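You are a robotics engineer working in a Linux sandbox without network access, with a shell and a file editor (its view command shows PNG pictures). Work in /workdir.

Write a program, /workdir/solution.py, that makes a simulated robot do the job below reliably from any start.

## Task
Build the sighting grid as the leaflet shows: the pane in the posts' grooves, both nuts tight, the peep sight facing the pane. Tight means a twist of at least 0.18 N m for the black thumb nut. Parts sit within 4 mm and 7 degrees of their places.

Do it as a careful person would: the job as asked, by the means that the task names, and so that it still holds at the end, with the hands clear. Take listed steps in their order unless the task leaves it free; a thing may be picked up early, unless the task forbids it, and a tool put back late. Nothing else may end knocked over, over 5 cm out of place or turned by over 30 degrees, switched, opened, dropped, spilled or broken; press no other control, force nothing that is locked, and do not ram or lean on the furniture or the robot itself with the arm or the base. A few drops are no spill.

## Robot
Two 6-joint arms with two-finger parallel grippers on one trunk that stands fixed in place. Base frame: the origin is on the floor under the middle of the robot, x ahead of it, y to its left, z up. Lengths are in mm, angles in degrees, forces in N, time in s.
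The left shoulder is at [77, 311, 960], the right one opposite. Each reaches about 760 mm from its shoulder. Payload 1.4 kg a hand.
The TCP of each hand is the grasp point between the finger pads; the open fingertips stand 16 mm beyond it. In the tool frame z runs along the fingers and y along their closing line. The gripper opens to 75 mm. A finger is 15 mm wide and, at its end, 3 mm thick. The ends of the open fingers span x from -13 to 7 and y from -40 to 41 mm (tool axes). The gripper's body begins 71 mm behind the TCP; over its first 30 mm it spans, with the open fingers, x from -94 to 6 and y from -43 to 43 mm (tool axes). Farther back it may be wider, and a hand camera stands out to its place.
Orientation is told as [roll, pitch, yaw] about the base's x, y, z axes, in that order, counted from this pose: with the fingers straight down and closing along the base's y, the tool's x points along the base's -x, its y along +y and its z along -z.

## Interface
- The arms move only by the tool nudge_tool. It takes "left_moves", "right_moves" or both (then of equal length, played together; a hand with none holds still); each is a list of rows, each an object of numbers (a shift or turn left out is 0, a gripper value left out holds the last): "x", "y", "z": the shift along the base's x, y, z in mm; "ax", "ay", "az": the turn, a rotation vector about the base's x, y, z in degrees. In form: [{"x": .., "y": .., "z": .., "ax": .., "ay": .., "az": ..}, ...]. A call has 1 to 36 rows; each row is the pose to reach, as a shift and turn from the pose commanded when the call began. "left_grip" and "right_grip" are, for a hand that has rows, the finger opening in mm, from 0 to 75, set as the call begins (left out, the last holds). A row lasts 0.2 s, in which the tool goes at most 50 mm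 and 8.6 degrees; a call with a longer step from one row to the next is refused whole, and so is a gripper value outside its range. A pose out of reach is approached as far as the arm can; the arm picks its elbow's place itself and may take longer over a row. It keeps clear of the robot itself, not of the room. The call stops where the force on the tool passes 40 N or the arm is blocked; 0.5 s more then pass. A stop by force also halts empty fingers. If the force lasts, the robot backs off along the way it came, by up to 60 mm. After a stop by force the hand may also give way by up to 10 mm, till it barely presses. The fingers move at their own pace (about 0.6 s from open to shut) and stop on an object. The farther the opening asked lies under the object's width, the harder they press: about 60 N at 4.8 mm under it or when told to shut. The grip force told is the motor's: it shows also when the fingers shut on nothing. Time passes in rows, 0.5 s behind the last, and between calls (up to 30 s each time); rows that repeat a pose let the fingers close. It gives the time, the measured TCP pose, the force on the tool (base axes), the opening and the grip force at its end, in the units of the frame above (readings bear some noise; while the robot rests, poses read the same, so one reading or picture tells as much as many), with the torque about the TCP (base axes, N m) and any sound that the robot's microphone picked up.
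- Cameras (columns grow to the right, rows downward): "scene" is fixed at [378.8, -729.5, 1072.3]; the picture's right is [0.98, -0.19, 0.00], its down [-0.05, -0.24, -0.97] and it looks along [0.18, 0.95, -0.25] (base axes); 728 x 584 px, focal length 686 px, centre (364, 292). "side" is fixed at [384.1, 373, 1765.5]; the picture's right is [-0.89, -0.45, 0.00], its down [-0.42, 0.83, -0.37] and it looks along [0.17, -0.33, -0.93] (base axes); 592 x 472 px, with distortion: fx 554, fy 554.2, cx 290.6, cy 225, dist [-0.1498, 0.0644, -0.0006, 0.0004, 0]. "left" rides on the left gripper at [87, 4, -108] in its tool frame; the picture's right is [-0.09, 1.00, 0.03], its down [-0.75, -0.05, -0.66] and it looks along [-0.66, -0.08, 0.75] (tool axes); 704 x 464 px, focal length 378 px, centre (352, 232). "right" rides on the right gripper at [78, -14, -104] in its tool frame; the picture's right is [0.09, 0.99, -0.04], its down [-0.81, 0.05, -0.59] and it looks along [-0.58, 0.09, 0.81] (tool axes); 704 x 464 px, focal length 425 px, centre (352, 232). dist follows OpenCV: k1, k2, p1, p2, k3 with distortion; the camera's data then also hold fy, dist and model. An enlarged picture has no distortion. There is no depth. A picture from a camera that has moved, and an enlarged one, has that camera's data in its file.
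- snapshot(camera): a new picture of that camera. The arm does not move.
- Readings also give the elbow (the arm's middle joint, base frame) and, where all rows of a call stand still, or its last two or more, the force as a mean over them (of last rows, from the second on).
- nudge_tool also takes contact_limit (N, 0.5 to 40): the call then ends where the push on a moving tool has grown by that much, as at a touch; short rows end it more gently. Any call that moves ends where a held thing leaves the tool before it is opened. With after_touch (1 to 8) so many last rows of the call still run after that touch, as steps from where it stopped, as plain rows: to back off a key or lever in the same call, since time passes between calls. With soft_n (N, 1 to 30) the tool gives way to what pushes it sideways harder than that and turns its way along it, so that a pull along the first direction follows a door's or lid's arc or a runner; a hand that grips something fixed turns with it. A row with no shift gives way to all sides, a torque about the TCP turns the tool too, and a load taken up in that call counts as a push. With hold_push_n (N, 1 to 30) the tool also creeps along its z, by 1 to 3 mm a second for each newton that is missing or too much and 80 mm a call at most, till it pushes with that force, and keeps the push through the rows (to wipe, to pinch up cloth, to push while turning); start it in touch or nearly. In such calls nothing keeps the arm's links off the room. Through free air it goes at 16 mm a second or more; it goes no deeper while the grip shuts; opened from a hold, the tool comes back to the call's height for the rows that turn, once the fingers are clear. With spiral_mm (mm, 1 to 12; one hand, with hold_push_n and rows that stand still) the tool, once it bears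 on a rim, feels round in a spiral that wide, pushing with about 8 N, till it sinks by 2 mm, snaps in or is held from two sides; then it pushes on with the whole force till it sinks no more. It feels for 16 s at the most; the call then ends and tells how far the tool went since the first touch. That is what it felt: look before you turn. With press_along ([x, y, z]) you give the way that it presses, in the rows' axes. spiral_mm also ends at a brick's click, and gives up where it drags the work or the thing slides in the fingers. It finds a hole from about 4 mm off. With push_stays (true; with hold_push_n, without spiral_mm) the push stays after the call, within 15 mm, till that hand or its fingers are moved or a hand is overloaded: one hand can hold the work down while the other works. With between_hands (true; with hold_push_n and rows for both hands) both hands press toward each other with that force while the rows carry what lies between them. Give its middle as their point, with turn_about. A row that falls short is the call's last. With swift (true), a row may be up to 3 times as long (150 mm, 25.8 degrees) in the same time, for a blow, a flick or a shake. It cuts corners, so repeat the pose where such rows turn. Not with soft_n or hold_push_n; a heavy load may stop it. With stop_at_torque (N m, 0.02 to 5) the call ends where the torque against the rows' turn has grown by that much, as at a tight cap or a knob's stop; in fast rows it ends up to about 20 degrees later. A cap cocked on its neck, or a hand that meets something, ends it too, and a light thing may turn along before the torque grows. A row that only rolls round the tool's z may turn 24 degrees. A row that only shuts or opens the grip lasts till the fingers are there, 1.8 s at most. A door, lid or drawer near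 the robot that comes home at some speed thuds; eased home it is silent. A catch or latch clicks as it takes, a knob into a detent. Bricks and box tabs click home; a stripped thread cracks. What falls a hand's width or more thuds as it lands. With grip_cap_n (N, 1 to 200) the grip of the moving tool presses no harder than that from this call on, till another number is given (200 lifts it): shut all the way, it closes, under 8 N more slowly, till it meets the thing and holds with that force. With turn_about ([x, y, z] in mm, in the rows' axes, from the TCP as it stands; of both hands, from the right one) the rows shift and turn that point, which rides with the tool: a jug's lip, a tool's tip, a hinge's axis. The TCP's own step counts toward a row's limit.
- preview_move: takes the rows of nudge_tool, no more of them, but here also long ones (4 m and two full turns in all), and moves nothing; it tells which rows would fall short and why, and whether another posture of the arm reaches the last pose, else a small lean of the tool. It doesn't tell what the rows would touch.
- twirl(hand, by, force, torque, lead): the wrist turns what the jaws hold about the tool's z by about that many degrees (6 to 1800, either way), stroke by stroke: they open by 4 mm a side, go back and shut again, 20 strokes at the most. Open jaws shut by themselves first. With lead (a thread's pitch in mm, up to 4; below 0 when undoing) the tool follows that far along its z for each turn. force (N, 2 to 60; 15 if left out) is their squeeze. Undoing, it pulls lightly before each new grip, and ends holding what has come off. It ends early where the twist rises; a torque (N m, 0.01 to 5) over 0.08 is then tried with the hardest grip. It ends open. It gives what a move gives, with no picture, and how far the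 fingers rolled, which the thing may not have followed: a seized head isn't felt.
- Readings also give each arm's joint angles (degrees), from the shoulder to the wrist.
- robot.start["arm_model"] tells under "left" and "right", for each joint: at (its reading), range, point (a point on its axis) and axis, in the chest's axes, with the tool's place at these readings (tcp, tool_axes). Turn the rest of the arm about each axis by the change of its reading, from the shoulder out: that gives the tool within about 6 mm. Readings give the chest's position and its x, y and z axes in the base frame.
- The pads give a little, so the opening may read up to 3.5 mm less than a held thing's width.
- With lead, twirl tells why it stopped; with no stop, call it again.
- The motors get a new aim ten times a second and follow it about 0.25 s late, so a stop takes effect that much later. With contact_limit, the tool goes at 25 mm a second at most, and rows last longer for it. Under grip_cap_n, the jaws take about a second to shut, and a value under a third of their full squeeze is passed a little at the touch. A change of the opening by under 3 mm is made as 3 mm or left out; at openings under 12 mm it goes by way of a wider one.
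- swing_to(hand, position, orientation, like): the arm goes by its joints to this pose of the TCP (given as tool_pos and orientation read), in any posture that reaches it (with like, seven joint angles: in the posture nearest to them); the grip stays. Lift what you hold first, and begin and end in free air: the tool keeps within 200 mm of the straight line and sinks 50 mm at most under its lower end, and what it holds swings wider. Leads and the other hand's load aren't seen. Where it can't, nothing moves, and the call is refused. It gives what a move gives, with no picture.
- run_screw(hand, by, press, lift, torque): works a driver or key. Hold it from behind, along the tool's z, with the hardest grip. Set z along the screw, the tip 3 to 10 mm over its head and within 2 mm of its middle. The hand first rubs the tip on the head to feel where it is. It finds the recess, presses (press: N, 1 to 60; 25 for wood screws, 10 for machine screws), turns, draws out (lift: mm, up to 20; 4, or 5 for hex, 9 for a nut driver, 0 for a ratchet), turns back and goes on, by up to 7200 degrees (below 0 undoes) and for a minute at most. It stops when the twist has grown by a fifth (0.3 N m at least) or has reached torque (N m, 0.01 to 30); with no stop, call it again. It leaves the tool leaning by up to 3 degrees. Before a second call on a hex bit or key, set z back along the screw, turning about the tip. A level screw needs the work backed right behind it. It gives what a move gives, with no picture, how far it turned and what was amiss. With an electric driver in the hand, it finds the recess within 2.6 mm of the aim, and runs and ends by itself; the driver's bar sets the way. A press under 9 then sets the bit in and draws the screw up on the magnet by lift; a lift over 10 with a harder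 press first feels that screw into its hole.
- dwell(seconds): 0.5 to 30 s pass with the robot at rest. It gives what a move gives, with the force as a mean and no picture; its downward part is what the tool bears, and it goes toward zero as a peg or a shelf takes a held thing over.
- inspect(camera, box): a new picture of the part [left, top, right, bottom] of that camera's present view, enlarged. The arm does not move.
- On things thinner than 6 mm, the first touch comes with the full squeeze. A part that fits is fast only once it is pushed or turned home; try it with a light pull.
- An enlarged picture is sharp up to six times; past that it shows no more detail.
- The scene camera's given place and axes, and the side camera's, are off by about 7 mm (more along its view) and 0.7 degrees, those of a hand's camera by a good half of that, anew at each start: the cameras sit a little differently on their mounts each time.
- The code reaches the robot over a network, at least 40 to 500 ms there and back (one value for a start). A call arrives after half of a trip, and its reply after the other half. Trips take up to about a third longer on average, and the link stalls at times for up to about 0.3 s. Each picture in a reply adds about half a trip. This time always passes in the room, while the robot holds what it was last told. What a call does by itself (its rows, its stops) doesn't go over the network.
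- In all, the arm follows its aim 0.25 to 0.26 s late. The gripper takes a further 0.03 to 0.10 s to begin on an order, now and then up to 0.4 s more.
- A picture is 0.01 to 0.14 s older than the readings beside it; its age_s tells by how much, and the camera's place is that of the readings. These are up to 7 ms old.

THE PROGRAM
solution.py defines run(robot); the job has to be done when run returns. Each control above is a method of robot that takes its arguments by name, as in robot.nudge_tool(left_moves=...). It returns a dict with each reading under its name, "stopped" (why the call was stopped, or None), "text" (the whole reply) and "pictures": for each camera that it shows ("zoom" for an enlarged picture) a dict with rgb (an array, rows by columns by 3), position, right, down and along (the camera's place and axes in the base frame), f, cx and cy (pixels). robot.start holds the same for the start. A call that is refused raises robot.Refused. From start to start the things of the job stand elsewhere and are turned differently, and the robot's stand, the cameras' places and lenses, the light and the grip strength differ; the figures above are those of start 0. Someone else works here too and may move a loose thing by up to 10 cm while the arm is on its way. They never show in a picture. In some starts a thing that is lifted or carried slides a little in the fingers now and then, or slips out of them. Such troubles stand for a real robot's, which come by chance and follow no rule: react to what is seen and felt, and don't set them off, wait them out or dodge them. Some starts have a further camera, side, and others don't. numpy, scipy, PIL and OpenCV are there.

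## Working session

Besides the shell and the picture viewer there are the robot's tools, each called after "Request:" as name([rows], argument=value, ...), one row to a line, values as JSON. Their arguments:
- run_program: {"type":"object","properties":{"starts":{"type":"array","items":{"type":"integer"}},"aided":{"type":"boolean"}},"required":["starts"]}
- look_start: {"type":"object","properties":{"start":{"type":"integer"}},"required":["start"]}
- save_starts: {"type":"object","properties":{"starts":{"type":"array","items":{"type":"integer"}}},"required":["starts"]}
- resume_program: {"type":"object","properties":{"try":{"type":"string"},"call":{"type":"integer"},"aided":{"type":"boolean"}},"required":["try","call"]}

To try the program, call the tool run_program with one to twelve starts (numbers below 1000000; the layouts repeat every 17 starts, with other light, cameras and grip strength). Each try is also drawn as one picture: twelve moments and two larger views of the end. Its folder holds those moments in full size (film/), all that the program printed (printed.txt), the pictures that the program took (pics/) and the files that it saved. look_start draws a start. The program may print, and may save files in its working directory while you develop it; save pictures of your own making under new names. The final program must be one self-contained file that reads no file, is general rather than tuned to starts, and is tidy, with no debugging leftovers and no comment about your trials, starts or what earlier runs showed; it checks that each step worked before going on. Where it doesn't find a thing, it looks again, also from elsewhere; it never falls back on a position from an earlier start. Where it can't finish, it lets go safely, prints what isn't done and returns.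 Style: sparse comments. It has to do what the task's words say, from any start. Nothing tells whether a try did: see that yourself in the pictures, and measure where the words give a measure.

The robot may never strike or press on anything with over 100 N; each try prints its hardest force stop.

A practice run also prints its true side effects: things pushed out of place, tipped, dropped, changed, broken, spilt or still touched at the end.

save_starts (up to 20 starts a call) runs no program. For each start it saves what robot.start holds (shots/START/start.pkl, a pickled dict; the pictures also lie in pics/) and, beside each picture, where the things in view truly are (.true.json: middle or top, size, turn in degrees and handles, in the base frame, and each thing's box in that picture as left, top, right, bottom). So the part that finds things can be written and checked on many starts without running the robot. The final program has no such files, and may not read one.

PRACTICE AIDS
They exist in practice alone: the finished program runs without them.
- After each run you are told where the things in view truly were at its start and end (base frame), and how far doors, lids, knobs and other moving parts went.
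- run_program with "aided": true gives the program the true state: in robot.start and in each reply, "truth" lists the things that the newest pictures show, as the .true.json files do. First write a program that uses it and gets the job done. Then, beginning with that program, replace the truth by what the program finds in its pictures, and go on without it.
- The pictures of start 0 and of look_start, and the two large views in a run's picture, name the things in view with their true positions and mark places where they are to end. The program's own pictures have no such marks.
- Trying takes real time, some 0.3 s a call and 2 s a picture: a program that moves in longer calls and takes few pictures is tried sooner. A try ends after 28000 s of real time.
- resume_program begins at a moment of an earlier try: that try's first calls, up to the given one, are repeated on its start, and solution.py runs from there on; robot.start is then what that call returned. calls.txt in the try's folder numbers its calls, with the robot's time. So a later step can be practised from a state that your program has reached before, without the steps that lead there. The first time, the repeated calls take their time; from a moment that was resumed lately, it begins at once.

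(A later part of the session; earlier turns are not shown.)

```bash
cd /workdir && cat src/87_tow.py src/90_job.py
```

```text
class Towing:
    """Draws a part over the table, by shut fingertips in one of its holes, to where it can be taken."""

    DISTANCES = (25, 52, 80)
    ANGLES = np.array(list(itertools.product(range(0, 360, 15), (-15, 15, 30, 42), (0, 25, -25, 40, -40, 50, -50)))) * DEG

    def __init__(self, worker, thing):
        self.worker, self.world, self.thing = worker, worker.world, thing
        self.loose = [part for part in self.world.things if part.shape in HANDLING and not part.seat and part is not thing]
        self.arm = self.hook = self.poses = None
        if thing.shape.holes and not thing.seat and tilt_of(thing.T) < 0.2 and (now := self.hardship(thing.T)) > 4.5:
            self.plan(now - 1)

    def plan(self, best):
        """Looks for a pull that costs less than best."""
        for distance, (hole, width), way in itertools.product(self.DISTANCES, self.thing.shape.holes, np.c_[circle(2), np.zeros(24)]):
            poses, cost = self.course(hole, way, distance), distance / 200
            if cost < best and self.has_room(poses) and (cost := cost + self.hardship(poses[-1])) < best:
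                cleared = self.in_the_way(poses)
                effort, arm, hook = self.hooking(hole - min(0.38 * width, 5) * UP, way * distance, cleared)
                cost += effort + 0.7 * len(cleared)
                if cost < best:
                    best, self.arm, self.hook, self.poses = cost, arm, hook, poses

    def hardship(self, T):
        """How awkward it is to take the part at T."""
        shape, how = self.thing.shape, HANDLING[self.thing.shape]
        grasps = (how.grasps[how.costs < 0.5] @ Choice.LEANS[:, None]).reshape(-1, 4, 4)
        return min(8, *(rate(Space(self.world, arm, [self.thing], True), shape, T, grasps, 16).min() for arm in self.world.arms))

    def course(self, hole, way, distance):
        """The thing's poses on its way. It turns in behind the hole, as a trailer does."""
        T, gone = self.thing.T, np.linspace(0, distance, 6)[1:]
        angle = wrap(np.arctan2(way[1], way[0]) - np.arctan2(hole[1], hole[0]) - yaw_of(T))
        turns = angle - 2 * np.arctan(np.tan(angle / 2) * np.exp(-gone * norm(hole[:2]) / 148 ** 2))
        return pose(at(T, hole) + np.outer(gone, way), rot(2, turns) @ T[:3, :3]) @ pose(-hole)

    def has_room(self, poses):
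        """Whether the thing stays on the table and clear of all that can't be taken out of its way."""
        world, shape = self.world, self.thing.shape
        space = Space(world, world.arms[0], [self.thing, *self.loose], True)
        holes = apply(poses[-1], np.array([hole for hole, _ in shape.holes]))
        return space.gap(apply(poses, shape.sketch * (1, 1, 0) + 15 * UP)).min() > 5 and world.clutter.room_at(holes).min() > 16

    def swept(self, poses):
        return [(T, *self.thing.shape.boxes[0]) for T in poses]

    def in_the_way(self, poses):
        return [part for part in self.loose if Boxes(self.swept(poses)).distance(apply(part.T, part.shape.sketch)).min() < 22]

    def hooking(self, point, shift, cleared):
        """The least effort of pulling at a point, with the arm and the tool's pose in the thing's frame that take it."""
        azimuth, tilt, lean = self.ANGLES.T
        R = rot(2, azimuth) @ rot(0, lean) @ rot(1, -tilt) @ FINGERS_DOWN
        corner = np.c_[np.where(tilt > 0, 7, -4.6), -2 * np.sign(lean), np.full(len(R), 16)]
        tool, ways = pose(at(self.thing.T, point), R) @ pose(-corner), []
        stages = np.stack([backed_off(shifted(tool, 9 * UP), 50), tool, shifted(tool, shift), backed_off(shifted(tool, shift + 15 * UP), 50)], 1)
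        for arm in self.world.arms:
            (q, cost), space = strain(arm, stages), Space(self.world, arm, [self.thing, *cleared], True)
            cost = cost.max(1) + 0.6 * np.abs(lean) + 0.5 * (tilt - 0.6) ** 2
            good = np.flatnonzero(cost < 4)
            if len(good):
                gap = space.clearance(q[good].reshape(-1, 6), 0).reshape(len(good), -1).min(1)
                cost = cost[good] + np.where(gap > 4, 4 * np.exp(-np.abs(gap) / 5), np.inf)
                ways.append((cost.min(), arm, inv(self.thing.T) @ tool[good[cost.argmin()]]))
        return min(ways, key=lambda way: way[0], default=(np.inf, None, None))

    def run(self):
        worker, arm, thing = self.worker, self.arm, self.thing
        tips = self.hook @ pose((0, 0, 16))
        shift = (self.poses[-1] @ tips - thing.T @ tips)[:3, 3]
        weight = 6.5e-6 * np.ptp(thing.shape.corners, axis=0).prod()
        trace("===== tow", thing.name, arm.side, tips[:3, 3], (thing.T @ tips)[2, :3], shift, thing.place, yaw_of(thing.T) / DEG, self.poses[-1][:3, 3], yaw_of(self.poses[-1]) / DEG)
        worker.park(self.world.other(arm))
        worker.approach(arm, thing, shifted(self.hook, 9 * UP), 0)
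        start = thing.T @ self.hook
        arm.slide(start, 4, press=-3 * UP, relax=False)
        arm.glide(arm.line(start, shifted(start, shift))[0][1:], 6, press=0.43 * (4.5 + weight) * unit(shift) - 4.5 * UP)
        end = np.r_[at(arm.T, (0, 0, 16))[:2], (thing.T @ tips)[2, 3]]
        arm.slide(shifted(arm.T, 15 * UP), 6)
        arm.slide(backed_off(arm.T, 50))
        arm.jaws(75)
        poses = upright(*end, yaw_of(self.poses[-1]) + DEG * np.array([0, -8, 8, -16, 16])) @ pose(-tips[:3, 3])
        pictures = worker.pictures_of(arm, end, 100 + 3 * thing.shape.radius)
        if not self.world.choose(pictures, thing, poses, spread((6, 6, 0), (0, 0, 4)), 0.35, 0.5):
            raise Setback(f"the {thing.name} did not follow the fingers")
        trace("TOWED", thing.place, yaw_of(thing.T) / DEG)


class BaseTowing(Towing):
    """Draws the empty base to where the later steps are within reach."""

    DISTANCES = (50, 80, 110, 140, 170)

    def panes(self):
        return [Choice(self.world, thing) for thing in self.world.things if thing.shape is PANE]

    def hardship(self, T):
        """How awkward the nuts and the pane are with the base at T."""
        arms, posts = self.world.arms, apply(T, np.array([(-POST_X, POST_Y, 0), (POST_X, POST_Y, 0)]))
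        cost = np.exp((cdist(posts[:, :2], [arm.chain.root[:2] for arm in arms]).min(1) - 590) / 25).sum()
        for choice in self.panes:
            tool = T @ upright(0, POST_Y, [[[BASE_TOP + 10]], [[BASE_TOP + 120]]], [[0], [np.pi]]) @ choice.grasps
            cost += min(8, *((taking + strain(arm, tool)[1].mean(0)).min() for arm, taking in zip(arms, choice.taking)))
        return cost
TOUR = np.array([(30, 5, 90, 70, -15, -5), (40, -5, 90, 80, 0, 55), (30, 20, 78, 85, 0, 0),
                 (20, 5, 90, 70, -15, -80), (-15, 0, 95, 80, -10, -60), (-25, -5, 95, 70, 0, -100)]) * DEG
PARTS = (("post", POST), ("post", POST), ("pane", PANE), ("rail", RAIL), ("nut", NUT), ("nut", NUT),
         ("stem", STEM), ("peep sight", PEEP))


class Job(Worker):
    """Follows the leaflet, and takes stock anew whenever a step goes wrong."""

    PATIENCE = 12

    def __init__(self, robot):
        super().__init__(robot)
        self.base, self.holder, self.stand, *self.parts = (
            Thing(name, shape, self.world.table)
            for name, shape in (("base", BASE), ("post holder", HOLDER), ("pane holder", STAND), *PARTS))
        self.failed, self.tight, self.homes, self.tows = [], [], {}, collections.Counter()

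    def occupant(self, seat):
        return next((part for part in self.world.things if part.seat and part.seat.name == seat.name), None)

    def seats(self):
        """The seats in the leaflet's order. Each may be asked for once those before it are filled."""
        sockets = [post_socket(self.base, index) for index in (0, 1)]
        yield from sockets
        posts = [self.occupant(seat) for seat in sockets]
        yield from (grooves(posts), studs(posts), stud(posts[0], 0), stud(posts[1], 1))
        foot = socket("in the base", STEM, self.base, 0, STEM_Y)
        yield foot
        yield pin(self.occupant(foot), self.base)

    def pending(self):
        """The first seat that is empty or whose nut isn't tight, or None."""
        for seat in self.seats():
            part = self.occupant(seat)
            if not part or part.shape is NUT and part not in self.tight:
                return seat
        return None

    def is_free(self, seat, shape):
        """Whether a seat is there to take a part of some shape."""
        things = self.world.things
        return (seat.shape is shape and all(host in things for host in seat.hosts)
                and not any(part.seat and part.shape is shape and norm(part.place - seat.where()[:3, 3]) < 20 for part in things))

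    def free_homes(self, shape):
        """The empty places in the holders that such parts came from, in all the turns that fit."""
        return [seat.turned(quarters * np.pi / 2) for seat in self.homes.values()
                if self.is_free(seat, shape) for quarters in range(4 if shape is POST else 1)]

    def tour(self, variation):
        """Takes pictures of the whole table."""
        world = self.world
        for arm in world.arms:
            with contextlib.suppress(Setback):
                self.park(arm)
        pictures = [world.snapshot(camera) for camera in world.fixed]
        for arm in (arm for arm in world.arms if not arm.load):
            for stop in TOUR + variation * DEG * self.rng.uniform((-15, 0, -15, -25, -20, -20), (15, 15, 0, 0, 20, 20), TOUR.shape):
                with contextlib.suppress(Setback):
                    self.travel(arm, stop * arm.chain.sense[[0, 1, 1, 1, 0, 0]], 75)
                    pictures.append(world.snapshot(arm.side))
        return pictures

    def survey(self):
        """Finds everything that is not where it was believed to be."""
        world, everything = self.world, [self.base, self.stand, self.holder, *self.parts]
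        for tours in range(3):
            if world.things:
                world.belief.unlearn(0.3 if tours else 0.1)
                self.unsettle(*world.resting, by=2)
            finder, start = Finder(world, self.tour(tours > 0), tours), world.belief.state()
            if world.things:
                finder.register()
            elif not finder.first(self.base):
                continue
            for group in (everything[:7], everything[7:]):
                if [thing for thing in group if not finder.confirms(thing) and self.search(finder, thing)]:
                    finder.start_afresh(start)
            world.clutter = Clutter(world, finder.views())
            world.belief.restore(finder.sound)
            trace("SURVEY", [thing.name for thing in everything if thing not in world.things], truth_check(world))
            if all(thing in world.things for thing in everything):
                return

    def search(self, finder, thing):
        """Looks for a thing in the seats where it may be, then on the table. What it holds goes with it."""
        world = self.world
        riders = [other for other in world.things if other.rests_on(thing)]
        world.forget(thing, *riders)
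        seats = [thing.seat] + [move.seat for move in self.failed[-1:] if move.thing is thing]
        seats += [berth(host, index) for host in world.things for index in range(len(host.shape.berths))]
        if finder.among(thing, [seat for seat in seats if seat and seat.hosts and self.is_free(seat, thing.shape)]):
            if thing.seat.hosts[0] is self.holder:
                world.turn_right(finder.pictures, thing, 4)
        elif thing.shape.rests and finder.find(thing):
            thing.seat = None
            if thing.shape.marks:
                world.turn_right(finder.pictures, thing, 4 if thing.shape is POST else 2)
        else:
            return False
        if not thing.shape.berths:
            world.things += riders
        return True

    def gets_shut_in(self, part):
        """Whether the finished frame would keep the hands from a part."""
        frame = self.base.T, np.array([-88, 36, 0]), np.array([88, 60, 165])
        return Choice(self.world, part, planned=[frame]).taking.min() > Choice(self.world, part).taking.min() + 1

    def put_aside(self, parts, planned=(), shelving=True):
        """Takes one of some parts out of the way, and tells whether it could. The rail may wait on the base."""
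        for part in parts:
            choice = Choice(self.world, part, self.failed)
            on_base = choice.into([shelf(self.base)] * (part.shape is RAIL))
            move = shelving and on_base or choice.into(choice.spots(part.shape.rests[:1], planned)) or on_base
            if move:
                self.attempt(move)
                return True
        return False

    def put_away(self, thing):
        """The best move that rids a hand of its load."""
        choice = Choice(self.world, thing)
        return choice.into(self.free_homes(thing.shape)) or choice.into(choice.spots(thing.shape.rests))

    def move_on(self, thing, seat):
        """What to do with a thing that is still in the hand: by turns, try its seat again or put it away."""
        again = Choice(self.world, thing).into([seat]) if thing.shape is seat.shape else None
        if again and sum(move.thing is thing for move in self.failed) % 2:
            return again
        return self.put_away(thing) or again

    def spare(self, seat):
        """The parts that could fill a seat."""
        placed = [self.occupant(earlier) for earlier in itertools.takewhile(lambda s: s.name != seat.name, self.seats())]
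        return [part for part in self.world.things if part.shape is seat.shape and part not in placed]

    def move_toward(self, seat):
        choices = [Choice(self.world, part, self.failed) for part in self.spare(seat)]
        moves = [choice.into([seat]) for choice in choices]
        if not any(move and move.cost < 5 for move in moves):
            wrongly = [seat.turned(quarters * np.pi / 2, "turned wrongly " + seat.name) for quarters in (1, 2, 3)]
            stopovers = wrongly + self.free_homes(POST) if seat.shape is POST else []
            moves = [choice.toward(seat, stopovers) for choice in choices]
        return min(filter(None, moves), key=lambda move: move.cost, default=None)

    def attempt(self, move):
        seat = move.thing.seat
        if seat and seat.hosts[0].shape.berths:
            self.homes.setdefault(seat.name, seat.turned(yaw_of(inv(seat.where()) @ move.thing.T)))
        try:
            self.carry(move)
        except Setback:
            self.failed.append(move)
            raise

    def tow(self, things):
        """Tows one of some things that lies awkwardly, or clears its way. Tells whether it did."""
        for thing in things:
            towing = (BaseTowing if thing is self.base else Towing)(self, thing)
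            if not towing.arm or self.tows[thing] > 2:
                continue
            if parts := towing.in_the_way(towing.poses):
                return self.put_aside(parts, towing.swept(towing.poses), thing is not self.base)
            self.tows[thing] += 1
            towing.run()
            return True
        return False

    def prepare(self):
        """Does one thing that is best done while the base is empty, and tells whether there was one."""
        loose = [part for part in self.parts if part in self.world.things and not part.seat]
        return self.tow([self.base, *loose]) or self.put_aside(filter(self.gets_shut_in, loose))

    def advance(self, seat):
        """Does the next thing toward filling a seat, or tightens the nut that is in it."""
        nut, load = self.occupant(seat), next((arm.load for arm in self.world.arms if arm.load), None)
        if nut:
            Screwing(self, nut).run()
            self.tight.append(nut)
        elif load or seat.name != next(self.seats()).name or not self.prepare():
            move = self.move_on(load, seat) if load else self.move_toward(seat)
            if (not move or move.cost > 5) and not load and self.tow(self.spare(seat)):
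                return
            if not move:
                raise Setback(f"the part that goes {seat.name} is not found within reach")
            self.attempt(move)

    def withdraw(self):
        """Backs the hands off the work."""
        for arm in self.world.arms:
            if arm.load and (arm.lost or arm.opening < 0.4 * HANDLING[arm.load.shape].width):
                arm.load.attach(self.world.table)
                self.world.forget(arm.load)
                arm.load = None
            with contextlib.suppress(Setback):
                if not arm.load:
                    arm.jaws(min(arm.opening + 22, 75) if arm.grip < 20 else arm.grip)
                if Space(self.world, arm).clearance(arm.q[None], arm.opening)[0] < 12:
                    arm.slide(backed_off(arm.T, 40))

    def build(self):
        """Goes on until a survey leaves nothing to do, or one seat has taken too many attempts."""
        for arm in self.world.arms:
            self.world.fit([arm.view], *arm.fingers.values())
        self.survey()
        attempts = collections.Counter()
        while self.base in self.world.things and (seat := self.pending()) and attempts[seat.name] < self.PATIENCE:
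            attempts[seat.name] += 1
            try:
                self.advance(seat)
                if self.pending():
                    continue
            except Setback as setback:
                print(f"Setback: {setback}.")
                trace("SETBACK", setback)
                self.withdraw()
            self.survey()

    def leave(self):
        """Sets down what the hands still hold, and takes them clear of the work."""
        for arm in self.world.arms * 2:
            with contextlib.suppress(Setback):
                if arm.load:
                    choice = Choice(self.world, arm.load)
                    move = self.put_away(arm.load) or choice.into(choice.spots([(np.eye(4), 2 * np.pi)]))
                    if move:
                        self.carry(move)
                self.park(arm)

    def report(self):
        if self.base not in self.world.things:
            return "Not done: the base is not found."
        seat = self.pending()
        if not seat:
            return "The sighting grid is built and both nuts are tight."
        what = "tightening the nut" if self.occupant(seat) else "putting the " + next(n for n, shape in PARTS if shape is seat.shape)
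        return f"Not done: {what} {seat.name}, and the steps after that."


def run(robot):
    job = Job(robot)
    job.build()
    job.leave()
    print(job.report())
```

```bash
cd /workdir && cat src/70_plan.py src/75_seats.py src/78_choice.py src/25_parts.py
```

```text
class Space:
    """The room that one arm has among the things, the clutter and the rest of the robot."""

    def __init__(self, world, arm, without=(), alone=False, planned=()):
        self.arm, self.floor, self.clutter = arm, world.table.place[2], world.clutter
        boxes = [(np.eye(4), *box) for box in TRUNK.boxes]
        self.trunk = Boxes(boxes)
        boxes += [(thing.T, *box) for thing in world.things if thing is not arm.load and thing not in without
                  for box in thing.shape.boxes]
        self.boxes = Boxes(boxes + list(planned))
        other = world.other(arm)
        self.others = None if alone else np.c_[other.body(other.q, other.opening)]
        self.load = None
        if arm.load and arm.load not in without:
            self.load = apply(arm.load.local, arm.load.shape.sketch)

    def gap(self, points):
        return batchwise(self.nearest, points)

    def nearest(self, points):
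        gap = np.minimum(self.boxes.distance(points), points[:, 2] - self.floor)
        if self.clutter:
            gap = np.minimum(gap, self.clutter.distance(points))
        if self.others is not None:
            gap = np.minimum(gap, (cdist(points, self.others[:, :3]) - self.others[:, 3]).min(1) - 12)
        return gap

    def clearance(self, q, opening):
        arm = self.arm
        centres, radii = arm.body(q, opening)
        gaps = [(self.gap(centres[:, 4:]) - radii[4:]).min(1), norm(centres[:, :9] - centres[:, -1:]).min(1) - 60]
        # The robot keeps off its trunk by its own readings, which differ from the true angles.
        hand = arm.hand(opening)
        as_read = apply(arm.chain.forward(q + arm.joints.to_reading(q.mean(0)) - q.mean(0)), hand[:, :3])
        gaps.append((self.trunk.distance(as_read) - hand[:, 3]).min(1) - 10)
        if self.load is not None:
            points = apply(arm.forward(q), self.load)
            gaps += [self.gap(points).min(1), norm(centres[:, :7, None] - points[:, None]).min((1, 2)) - 55]
        return np.min(gaps, 0)

    def route(self, goal, rng):
        """A path of joint angles from where the arm is, or None."""
        arm, ends = self.arm, np.array([self.arm.q, goal])
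        at_ends = self.clearance(ends, arm.opening)
        scale = np.array([450, 450, 380, 270, 220, 110])

        def free(a, b, margin):
            q = np.linspace(a, b, 2 + int(norm((b - a) * scale) / 14))
            needed = np.minimum((at_ends - 1.5 + 0.12 * norm((q[:, None] - ends) * scale)).min(1), margin)
            return all((self.clearance(q[k::3], arm.opening) >= needed[k::3]).all() for k in range(min(3, len(q))))

        for margin in (24, 14, 8, 5) if at_ends[1] > -4 else ():
            if free(*ends, margin):
                return ends[1:]
            trees = [[[end]] for end in ends]
            for attempt in range(160):
                tree, other = trees[attempt % 2], trees[1 - attempt % 2]
                path, daring = tree[rng.integers(len(tree))], min(attempt / 30, 1) * rng.random() * 2
                blend = path[-1] + (other[0][0] - path[-1]) * rng.random() ** 2 * 0.5 * daring
                step = rng.normal(size=6) * daring * spread(10 + attempt / 3, 6 + attempt / 10)
                T = arm.forward(blend)
                step[:3] += unit(UP - rng.choice((0, 2)) * T[:3, 2]) * rng.uniform(20, 180) / len(path)
                q = np.clip(arm.inverse(moved(T, step))[0], arm.chain.low + 0.06, arm.chain.high - 0.06)
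                q[2] = max(q[2], arm.chain.bend + 20 * DEG)
                if not free(path[-1], q, margin):
                    continue
                tree.append(path + [q])
                for rest in sorted(other, key=lambda p: norm(np.diff(p + [q], axis=0) * scale).sum())[:5]:
                    if free(q, rest[-1], margin):
                        whole = tree[-1] + rest[::-1]
                        return np.array(whole[::-1] if attempt % 2 else whole)[1:]
        return None


class Boxes:
    def __init__(self, boxes):
        frames = inv(np.array([T @ pose((low + high) / 2) for T, low, high in boxes]))
        self.turn, self.shift = np.float32(frames[:, :3, :3].transpose(2, 1, 0).reshape(3, -1)), np.float32(frames[:, :3, 3].T)
        self.half = np.float32([(high - low) / 2 for _, low, high in boxes]).T

    def distance(self, points):
        local = (np.float32(points).reshape(-1, 3) @ self.turn).reshape(-1, *self.half.shape) + self.shift
        beyond = np.maximum(np.abs(local) - self.half, 0)
        return np.sqrt((beyond * beyond).sum(1).min(1)).reshape(points.shape[:-1])


PINCH = np.array([-2.0, 0.0, 8.0])


def grasp(x, z, azimuth, tilt, reach=np.inf):
    """The tool's pose in a thing's frame when the fingertips go down to z, and at most reach past its middle."""
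    R = rot(1, -tilt) @ FINGERS_DOWN
    tip = (FINGER_SLOPE[:4] - PINCH) @ R.T
    back = np.sign(tilt) * max((np.sign(tilt) * tip[:, 0]).max() - reach, 0)
    return upright(x, 0, z - tip[:, 2].min(), azimuth) @ pose((-back, 0, 0), R) @ pose(-PINCH)


class Handling:
    """The ways to hold a kind of part, each with a cost."""

    def __init__(self, width, opening, force):
        self.width, self.opening, self.force = width, opening, force
        self.grasps, self.widths, self.costs = np.zeros((0, 4, 4)), np.zeros(0), np.zeros(0)

    def add(self, cost, z, azimuths, tilts, reach=np.inf, sites=(0,), width=None, turn=np.eye(4)):
        ways = list(itertools.product(sites, np.array(azimuths) * DEG, np.array(tilts) * DEG))
        self.grasps = np.vstack([self.grasps, [turn @ grasp(x, z, azimuth, tilt, reach) for x, azimuth, tilt in ways]])
        self.widths = np.r_[self.widths, np.full(len(ways), width or self.width)]
        self.costs = np.r_[self.costs, [cost + (x / 60) ** 2 + 0.2 * (tilt - 0.6) ** 2 for x, _, tilt in ways]]
        return self

    def tipping(self, cost, z, azimuths, steepest, width=None, turn=np.eye(4)):
        """Grasps for a part that may lie on its side. The shallow ones serve to stand it up."""
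        tilts = np.r_[30:90:7.5, 90:136:15]
        self.add(cost, z, azimuths, range(-45, steepest + 1, 5), width=width, turn=turn)
        return self.add(cost + 1.5, z, azimuths, np.r_[tilts, -tilts], (width or self.width) / 2 - 3, width=width, turn=turn)


HANDLING = {POST: Handling(24, 48, 40).tipping(0, 98, (0, 90, 180, 270), 75),
            PANE: (Handling(3, 26, 45).add(0, 74, (0, 180), range(-45, 86, 5), sites=range(-48, 49, 12))
                   .add(0.7, 90, (0, 180), range(-45, 86, 5), sites=range(-48, 49, 12))),
            RAIL: Handling(24, 46, 40).add(0, 3, (0, 180), range(-45, 76, 5), sites=(-45, -25, 0, 25, 45)),
            NUT: (Handling(26, 46, 25).tipping(0, 3.5, range(0, 360, 30), 50)
                  .tipping(0.5, 3.5, range(0, 360, 30), 50, turn=pose((0, 0, NUT_HEIGHT), rot(0, np.pi)))),
            STEM: Handling(18, 42, 25).tipping(0, 22, (0, 90, 180, 270), 75),
            PEEP: Handling(18, 44, 25).tipping(0, 3.5, (0, 180), 50).tipping(1, 19, (90, 270), 75, width=28)}


def backed_off(T, distance):
    return shifted(T, unit(0.5 * UP - T[..., :3, 2]) * distance)


def strain(arm, T):
    """Joint angles for tool poses, and how awkward they are; infinite out of reach."""
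    q, room = arm.inverse(T)
    elbow = np.maximum(q[..., 2] - arm.chain.bend, 0.01)
    cost = (35 * DEG / elbow) ** 2 + np.exp(-np.maximum(room, 0) / (5 * DEG)) * 3 + (q[..., 4] / (65 * DEG)) ** 4
    return q, np.where(room > 2.5 * DEG, cost, np.inf)


def rate(space, shape, T, grasps, lift):
    """The cost of each grasp for taking or leaving a part at T, lifting it straight by lift."""
    how, tool = HANDLING[shape], T @ grasps
    q, cost = strain(space.arm, np.stack([tool, shifted(tool, lift * UP), backed_off(tool, 25), backed_off(tool, 50)], 1))
    cost = np.where((tool[:, 2, 2] < 0.1) & (np.abs(tool[:, 2, 1]) < 0.3), cost @ [0.45, 0.45, 0.05, 0.05], np.inf)
    good = np.isfinite(cost)
    if good.any():
        gap = np.minimum(space.clearance(q[good][:, :2].reshape(-1, 6), how.width).reshape(-1, 2).min(1),
                         space.clearance(q[good][:, [0, 2, 3]].reshape(-1, 6), how.opening).reshape(-1, 3).min(1))
        hand = space.arm.hand(how.opening)
        own = np.min([solid.outside(apply(grasps[good], hand[:, :3])) for solid in shape.solids], 0) - hand[:, 3]
        cost[good] += np.where(np.minimum(gap, own.min(1)) > 1, 2 * np.exp(-np.maximum(gap, 0) / 3), np.inf)
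    return cost
class Seat:
    """Where a part can stay. It goes in straight down by depth, with its ends at +-reach along its x."""

    def __init__(self, name, shape, hosts, where, depth=0.0, reach=0.0, play=1.0, standoff=0.0):
        self.name, self.shape, self.hosts, self.where = name, shape, hosts, where
        self.depth, self.reach, self.play, self.standoff = depth, reach, play, standoff
        self.slack = 20 if depth > 100 else 0

    @property
    def holder(self):
        """What a part in this seat moves with, or None."""
        return self.hosts[0].parent if len(self.hosts) > 1 else next(iter(self.hosts), None)

    def above(self, height):
        """The part's pose when it is this high over the mouth."""
        T = self.where()
        return shifted(T, (self.depth + height) * (T[:3, 2] if self.hosts else UP))

    def short_of(self, T, arm):
        """The pose T, moved toward an arm as far as it takes to be clear of what stands round the mouth."""
        normal = self.where()[:3, 1]
        return shifted(T, normal * self.standoff * np.sign(normal @ (arm.chain.root - T[:3, 3])))

    def turned(self, yaw, name=None):
        """The same seat for a part that is turned in it."""
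        return Seat(name or self.name, self.shape, self.hosts, lambda: self.where() @ upright(0, 0, 0, yaw),
                    self.depth, self.reach, self.play)

    def poses(self):
        """All the poses in which the part fills the seat."""
        return self.where() @ upright(0, 0, 0, np.arange(0, 6.28, self.shape.period or np.pi / 6))

    def heights(self, thing):
        """How high the two ends of a part are over the mouth."""
        return apply(inv(self.above(0)) @ thing.T, np.outer((-1, 1), (self.reach, 0, 0)))[:, 2]


def spot(shape, table, T):
    local = inv(table.T) @ T
    return Seat("on the table", shape, [], lambda: table.T @ local)


def shelf(base):
    return Seat("on the base", RAIL, [base], lambda: base.T @ pose((0, -42, BASE_TOP)), reach=POST_X)


def berth(host, index):
    shape, local = host.shape.berths[index]
    depth = host.shape.corners[:, 2].max() - local[2, 3]
    return Seat(f"in place {index + 1} of the {host.name}", shape, [host], lambda: host.T @ local,
                depth, *((8, 1.0) if shape is POST else (65, 0.5)))


def socket(name, shape, base, x, y, yaw=0.0):
    return Seat(name, shape, [base], lambda: base.T @ upright(x, y, BASE_TOP - TENON, yaw), TENON, 8, 0.7)


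def post_socket(base, index):
    """A post's seat in the base, with its groove facing inward."""
    return socket(f"in socket {index + 1}", POST, base, (2 * index - 1) * POST_X, POST_Y, index * np.pi)


def across(posts, mouth, depth):
    """The level pose midway between the posts at a height of theirs, lowered by depth."""
    a, b = (at(post.T, mouth) for post in posts)
    return upright(*((a + b) / 2 - depth * UP), np.arctan2(b[1] - a[1], b[0] - a[0]))


def grooves(posts):
    depth = POST_TOP - TENON
    return Seat("in the grooves", PANE, posts, lambda: across(posts, (9, 0, POST_TOP), depth), depth, 65, 0.35, 28)


def studs(posts):
    depth = STUD_TOP - POST_TOP
    return Seat("on the posts", RAIL, posts, lambda: across(posts, (0, 0, STUD_TOP), depth), depth, POST_X, 0.55)


def stud(post, index):
    """Where a nut rests before it is turned."""
    return Seat(f"on stud {index + 1}", NUT, [post], lambda: post.T @ pose((0, 0, THREAD_TOP)), STUD_TOP - THREAD_TOP, 0, 0.5)


def pin(stem, base):
    def where():
        quarters = np.round(yaw_of(inv(stem.T) @ base.T) / (np.pi / 2))
        return stem.T @ upright(0, 0, STEM_TOP, quarters * np.pi / 2)
    return Seat("on the stem", PEEP, [stem], where, PIN_TOP - STEM_TOP, 4, 0.6)
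class Move:
    """One arm takes a thing with a grasp, leaning its hand if need be, and leaves it in a seat, turned like target."""

    def __init__(self, cost, arm, thing, grip, width, lean, seat, target):
        self.cost, self.arm, self.thing, self.seat = cost, arm, thing, seat
        self.grip, self.width, self.lean = grip, width, lean
        self.turn = inv(seat.where()) @ target

    def above(self, height):
        return self.seat.above(height) @ self.turn


def lift_for(thing):
    return 16 + (thing.seat.depth if thing.seat else 0)


class Choice:
    """The ways in which the two arms can move one thing, or the arm that holds it can leave it."""

    REGRASP = 2.5
    LEANS = pose(PINCH - np.outer((0, 4, 4), UP), rot(0, np.array([0, 9, -9]) * DEG)) @ pose(-PINCH)

    def __init__(self, world, thing, failed=(), planned=()):
        self.world, self.thing, how = world, thing, HANDLING[thing.shape]
        self.spaces = [Space(world, arm, [thing], True, planned) for arm in world.arms]
        if any(arm.load is thing for arm in world.arms):
            self.grasps, self.leans = inv(thing.local)[None], np.zeros((2, 1), int)
            self.taking = np.array([[0 if arm.load is thing else np.inf] for arm in world.arms])
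            return
        self.grasps, self.own = how.grasps, np.tile(how.costs, (2, 1))
        for move in failed:
            if move.thing is thing:
                apart = norm((self.grasps - move.grip)[:, :3].reshape(-1, 12) / np.tile((0.3, 0.3, 0.3, 30), 3))
                self.own[world.arms.index(move.arm)] += 0.2 + 0.8 * np.exp(-apart ** 2)
        leans = self.LEANS[:1 if thing.seat else None]
        taking = np.array([0.5 * self.costs(thing.T, lift_for(thing), lean) + 2 * (k > 0) for k, lean in enumerate(leans)])
        self.taking, self.leans = taking.min(0) + self.own, taking.argmin(0)

    def costs(self, T, lift, lean=np.eye(4)):
        return np.array([rate(space, self.thing.shape, T, self.grasps @ lean, lift) for space in self.spaces])

    def leaving(self, seat, T):
        """The costs of leaving the thing in a seat. In a deep one it may slide down the last bit by itself."""
        return np.min([self.costs(shifted(T, slack * UP), seat.depth + 10 - slack) + slack / 15 for slack in {0, seat.slack}], 0)

    def best(self, ends, leaving):
        """The cheapest move to one of the ends (seat, pose), given the costs of leaving the thing there, or None."""
        total = self.taking + np.reshape(leaving, (-1, *self.taking.shape))
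        if not np.isfinite(total).any():
            return None
        end, arm, grip = np.unravel_index(total.argmin(), total.shape)
        return Move(total.min(), self.world.arms[arm], self.thing, self.grasps[grip], HANDLING[self.thing.shape].widths[grip],
                    self.LEANS[self.leans[arm, grip]], *ends[end])

    def spots(self, rests, planned=()):
        """Seats on free parts of the table within easy reach, clear of the planned boxes."""
        world, shape, seats = self.world, self.thing.shape, []
        cells = ground(AREA, Clutter.CELL, world.table.place[2])
        taken = Space(world, world.arms[0], [self.thing], True, planned).boxes
        free = np.minimum(world.clutter.room, taken.distance(cells + 10 * UP))
        for T in (upright(0, 0, 0, yaw) @ rest for rest, period in rests for yaw in np.arange(0, period or 0.1, np.pi / 6)):
            footprint = np.unique(np.round(apply(T, shape.sketch)[:, :2] / Clutter.CELL).astype(int), axis=0)
            room = np.min([np.roll(free, -offset, (0, 1)) for offset in footprint], 0)
            for wish in ((340, 0), (340, 170), (340, -170), (320, 320), (320, -320)):
                cost = np.where(room > 18, norm(cells[..., :2] - wish) + 3 * np.maximum(55 - room, 0), np.inf)
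                if cost.min() < 250:
                    seats.append(spot(shape, world.table, shifted(T, cells[np.unravel_index(cost.argmin(), cost.shape)])))
        return seats

    def into(self, seats):
        """The best move straight into one of the seats."""
        ends = [(seat, T) for seat in seats for T in seat.poses()]
        return self.best(ends, [self.leaving(*end) for end in ends])

    def toward(self, seat, stopovers):
        """The move into a seat, or the first of several by way of the stopovers or the table if that is much easier."""
        rests = [rest for rest in self.thing.shape.rests if tilt_of(self.thing.T) > 0.5 or tilt_of(rest[0]) < 0.5]
        ends = [(stop, T) for stop in [seat, *stopovers, *self.spots(rests)] for T in stop.poses()]
        final = np.array([stop is seat for stop, _ in ends])[:, None, None]
        there = np.array([self.leaving(*end) for end in ends])
        leaving = np.where(final, there, np.inf)
        for _ in range(3):
            onward = (0.5 * there + self.own + leaving.min(0)).min((1, 2), keepdims=True)
            leaving = np.where(final, there, 0.5 * there + self.REGRASP + onward)
        return self.best(ends, leaving)
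BASE_TOP = 22.0
POST_X, POST_Y, STEM_Y = 74.0, 48.0, -52.0
TENON, POST_TOP, THREAD_TOP, STUD_TOP = 16.0, 126.0, 147.5, 155.0
PANE_HEIGHT, RAIL_HEIGHT, NUT_HEIGHT = 108.0, 15.0, 16.0
STEM_TOP, PIN_TOP = 42.0, 53.0
ON_EDGE = pose(R=rot(0, np.pi / 2))
IN_PANE = pose((0, 0, PANE_HEIGHT / 2)) @ ON_EDGE
GROOVED = np.array([[12, -12], [12, -2.2], [6.2, -2.2], [6.2, 2.2], [12, 2.2], [12, 12], [-12, 12], [-12, -12]])

BASE = (Shape("wood").add(square(200, 150), 0, BASE_TOP)
        .hole(square(17.2, x=POST_X, y=POST_Y), BASE_TOP)
        .hole(square(17.2, x=-POST_X, y=POST_Y), BASE_TOP)
        .hole(square(12.9, y=STEM_Y), BASE_TOP))
POST = (Shape("wood").add(GROOVED, TENON, POST_TOP)
        .add(square(16), 0.6, TENON, plain=True)
        .add(circle(5.8), POST_TOP, STUD_TOP - 0.5, plain=True))
PANE = (Shape("black", np.pi)
        .draw(square(134, PANE_HEIGHT), -1.5, 1.5, IN_PANE, plain=True, dark=True)
        .draw(square(116.6, 94.8)[::-1], -1.5, 1.5, IN_PANE, plain=True, dark=True)
        .fill(square(8.7, PANE_HEIGHT, x=62.65), -1.5, 1.5, IN_PANE).fill(square(134, 6.6, y=50.7), -1.5, 1.5, IN_PANE)
        .fill(square(8.7, PANE_HEIGHT, x=-62.65), -1.5, 1.5, IN_PANE).fill(square(134, 6.6, y=-50.7), -1.5, 1.5, IN_PANE)
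        .fill(square(104, 82), -0.5, 0.5, IN_PANE))
RAIL = (Shape("wood", np.pi).add(square(176, 24), 0, RAIL_HEIGHT)
        .hole(circle(7.6, POST_X), RAIL_HEIGHT).hole(circle(7.6, -POST_X), RAIL_HEIGHT))
NUT = (Shape("black", 0).add(circle(25.7), 5.8, NUT_HEIGHT - 0.8).add(circle(15.8), 0, 5.8, plain=True)
       .hole(circle(6.8), NUT_HEIGHT))
STEM = (Shape("wood", np.pi / 2).add(square(17.7), TENON + 0.4, STEM_TOP - 0.4)
        .add(square(11.8), 0.6, TENON + 0.4, plain=True)
        .add(square(8), STEM_TOP - 0.4, PIN_TOP - 0.5, plain=True))
PEEP = Shape("brass", np.pi).add(square(18), 0, 16.8).add(circle(28.2, y=30), -2, 2, ON_EDGE)
HOLDER = Shape("white", np.pi).add(square(56, 176), 0, 21)
STAND = Shape("white", np.pi).add(square(60, 156), 0, 24)
TRUNK = (Shape("black").add(square(245, 880, x=42.5), 795, 880).add(square(110, 100, x=-5), 880, 1700)
         .add(square(110, 100, 65, 300), 880, 1000).add(square(110, 100, 65, -300), 880, 1000))

for spot in ((POST_X, POST_Y), (-POST_X, POST_Y), (0, STEM_Y)):
    BASE.mark((*spot, BASE_TOP), UP, (16, 0, 0))
for level in range(40, 125, 12):
    POST.mark((12, 0, level), (1, 0, 0), (0, 7, 0))

HOLDER.berths = [(POST, pose((0, y, 5))) for y in (-62, 0, 62)]
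STAND.berths = [(PANE, upright(0, 0, 4, np.pi / 2))]

BASE.resting(np.pi)
HOLDER.resting(np.pi)
STAND.resting(np.pi)
POST.resting(2 * np.pi, about_y=90)
RAIL.resting(np.pi)
NUT.resting(0).resting(0, 180).resting(2 * np.pi, 90)
STEM.resting(np.pi / 2).resting(2 * np.pi, 90)
PEEP.resting(np.pi).resting(2 * np.pi, 97).resting(2 * np.pi, about_y=80.5)

FINGER_BACK = np.array([[7, 2.3, 15], [7, 4.5, 4], [7, 6.1, -8], [7, 12.7, -25], [7, 21.6, -46], [7, 24.7, -60]])
FINGER_SLOPE = np.array([[7, 0, 16], [-4.6, 0, 16], [-10.3, 0, 10], [-18.7, 0, 0], [-26.9, 0, -13], [-43.8, 0, -38]])


def finger_shape(side):
    """A finger, with its pad in the plane y = 0."""
    shape, mirror = Shape("black"), np.array([1.0, side, 1.0])
    x, y, _ = np.eye(3)
    for line, faces in ((FINGER_BACK * mirror, (x, x)), (FINGER_SLOPE * mirror, (y, -y))):
        for a, b in zip(line, line[1:]):
            shape.line(a, b, *faces, False)
    root = [[7, 0, -62], [-66, 0, -62], [-66, 12, -62]]
    shape.solids.append(Solid(np.vstack([FINGER_BACK, FINGER_SLOPE, root]) * mirror))
    return shape


FINGERS = {side: finger_shape(side) for side in (1, -1)}
PALM = Shape("black").add(square(106, 90, x=-44), -90, -59)
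```

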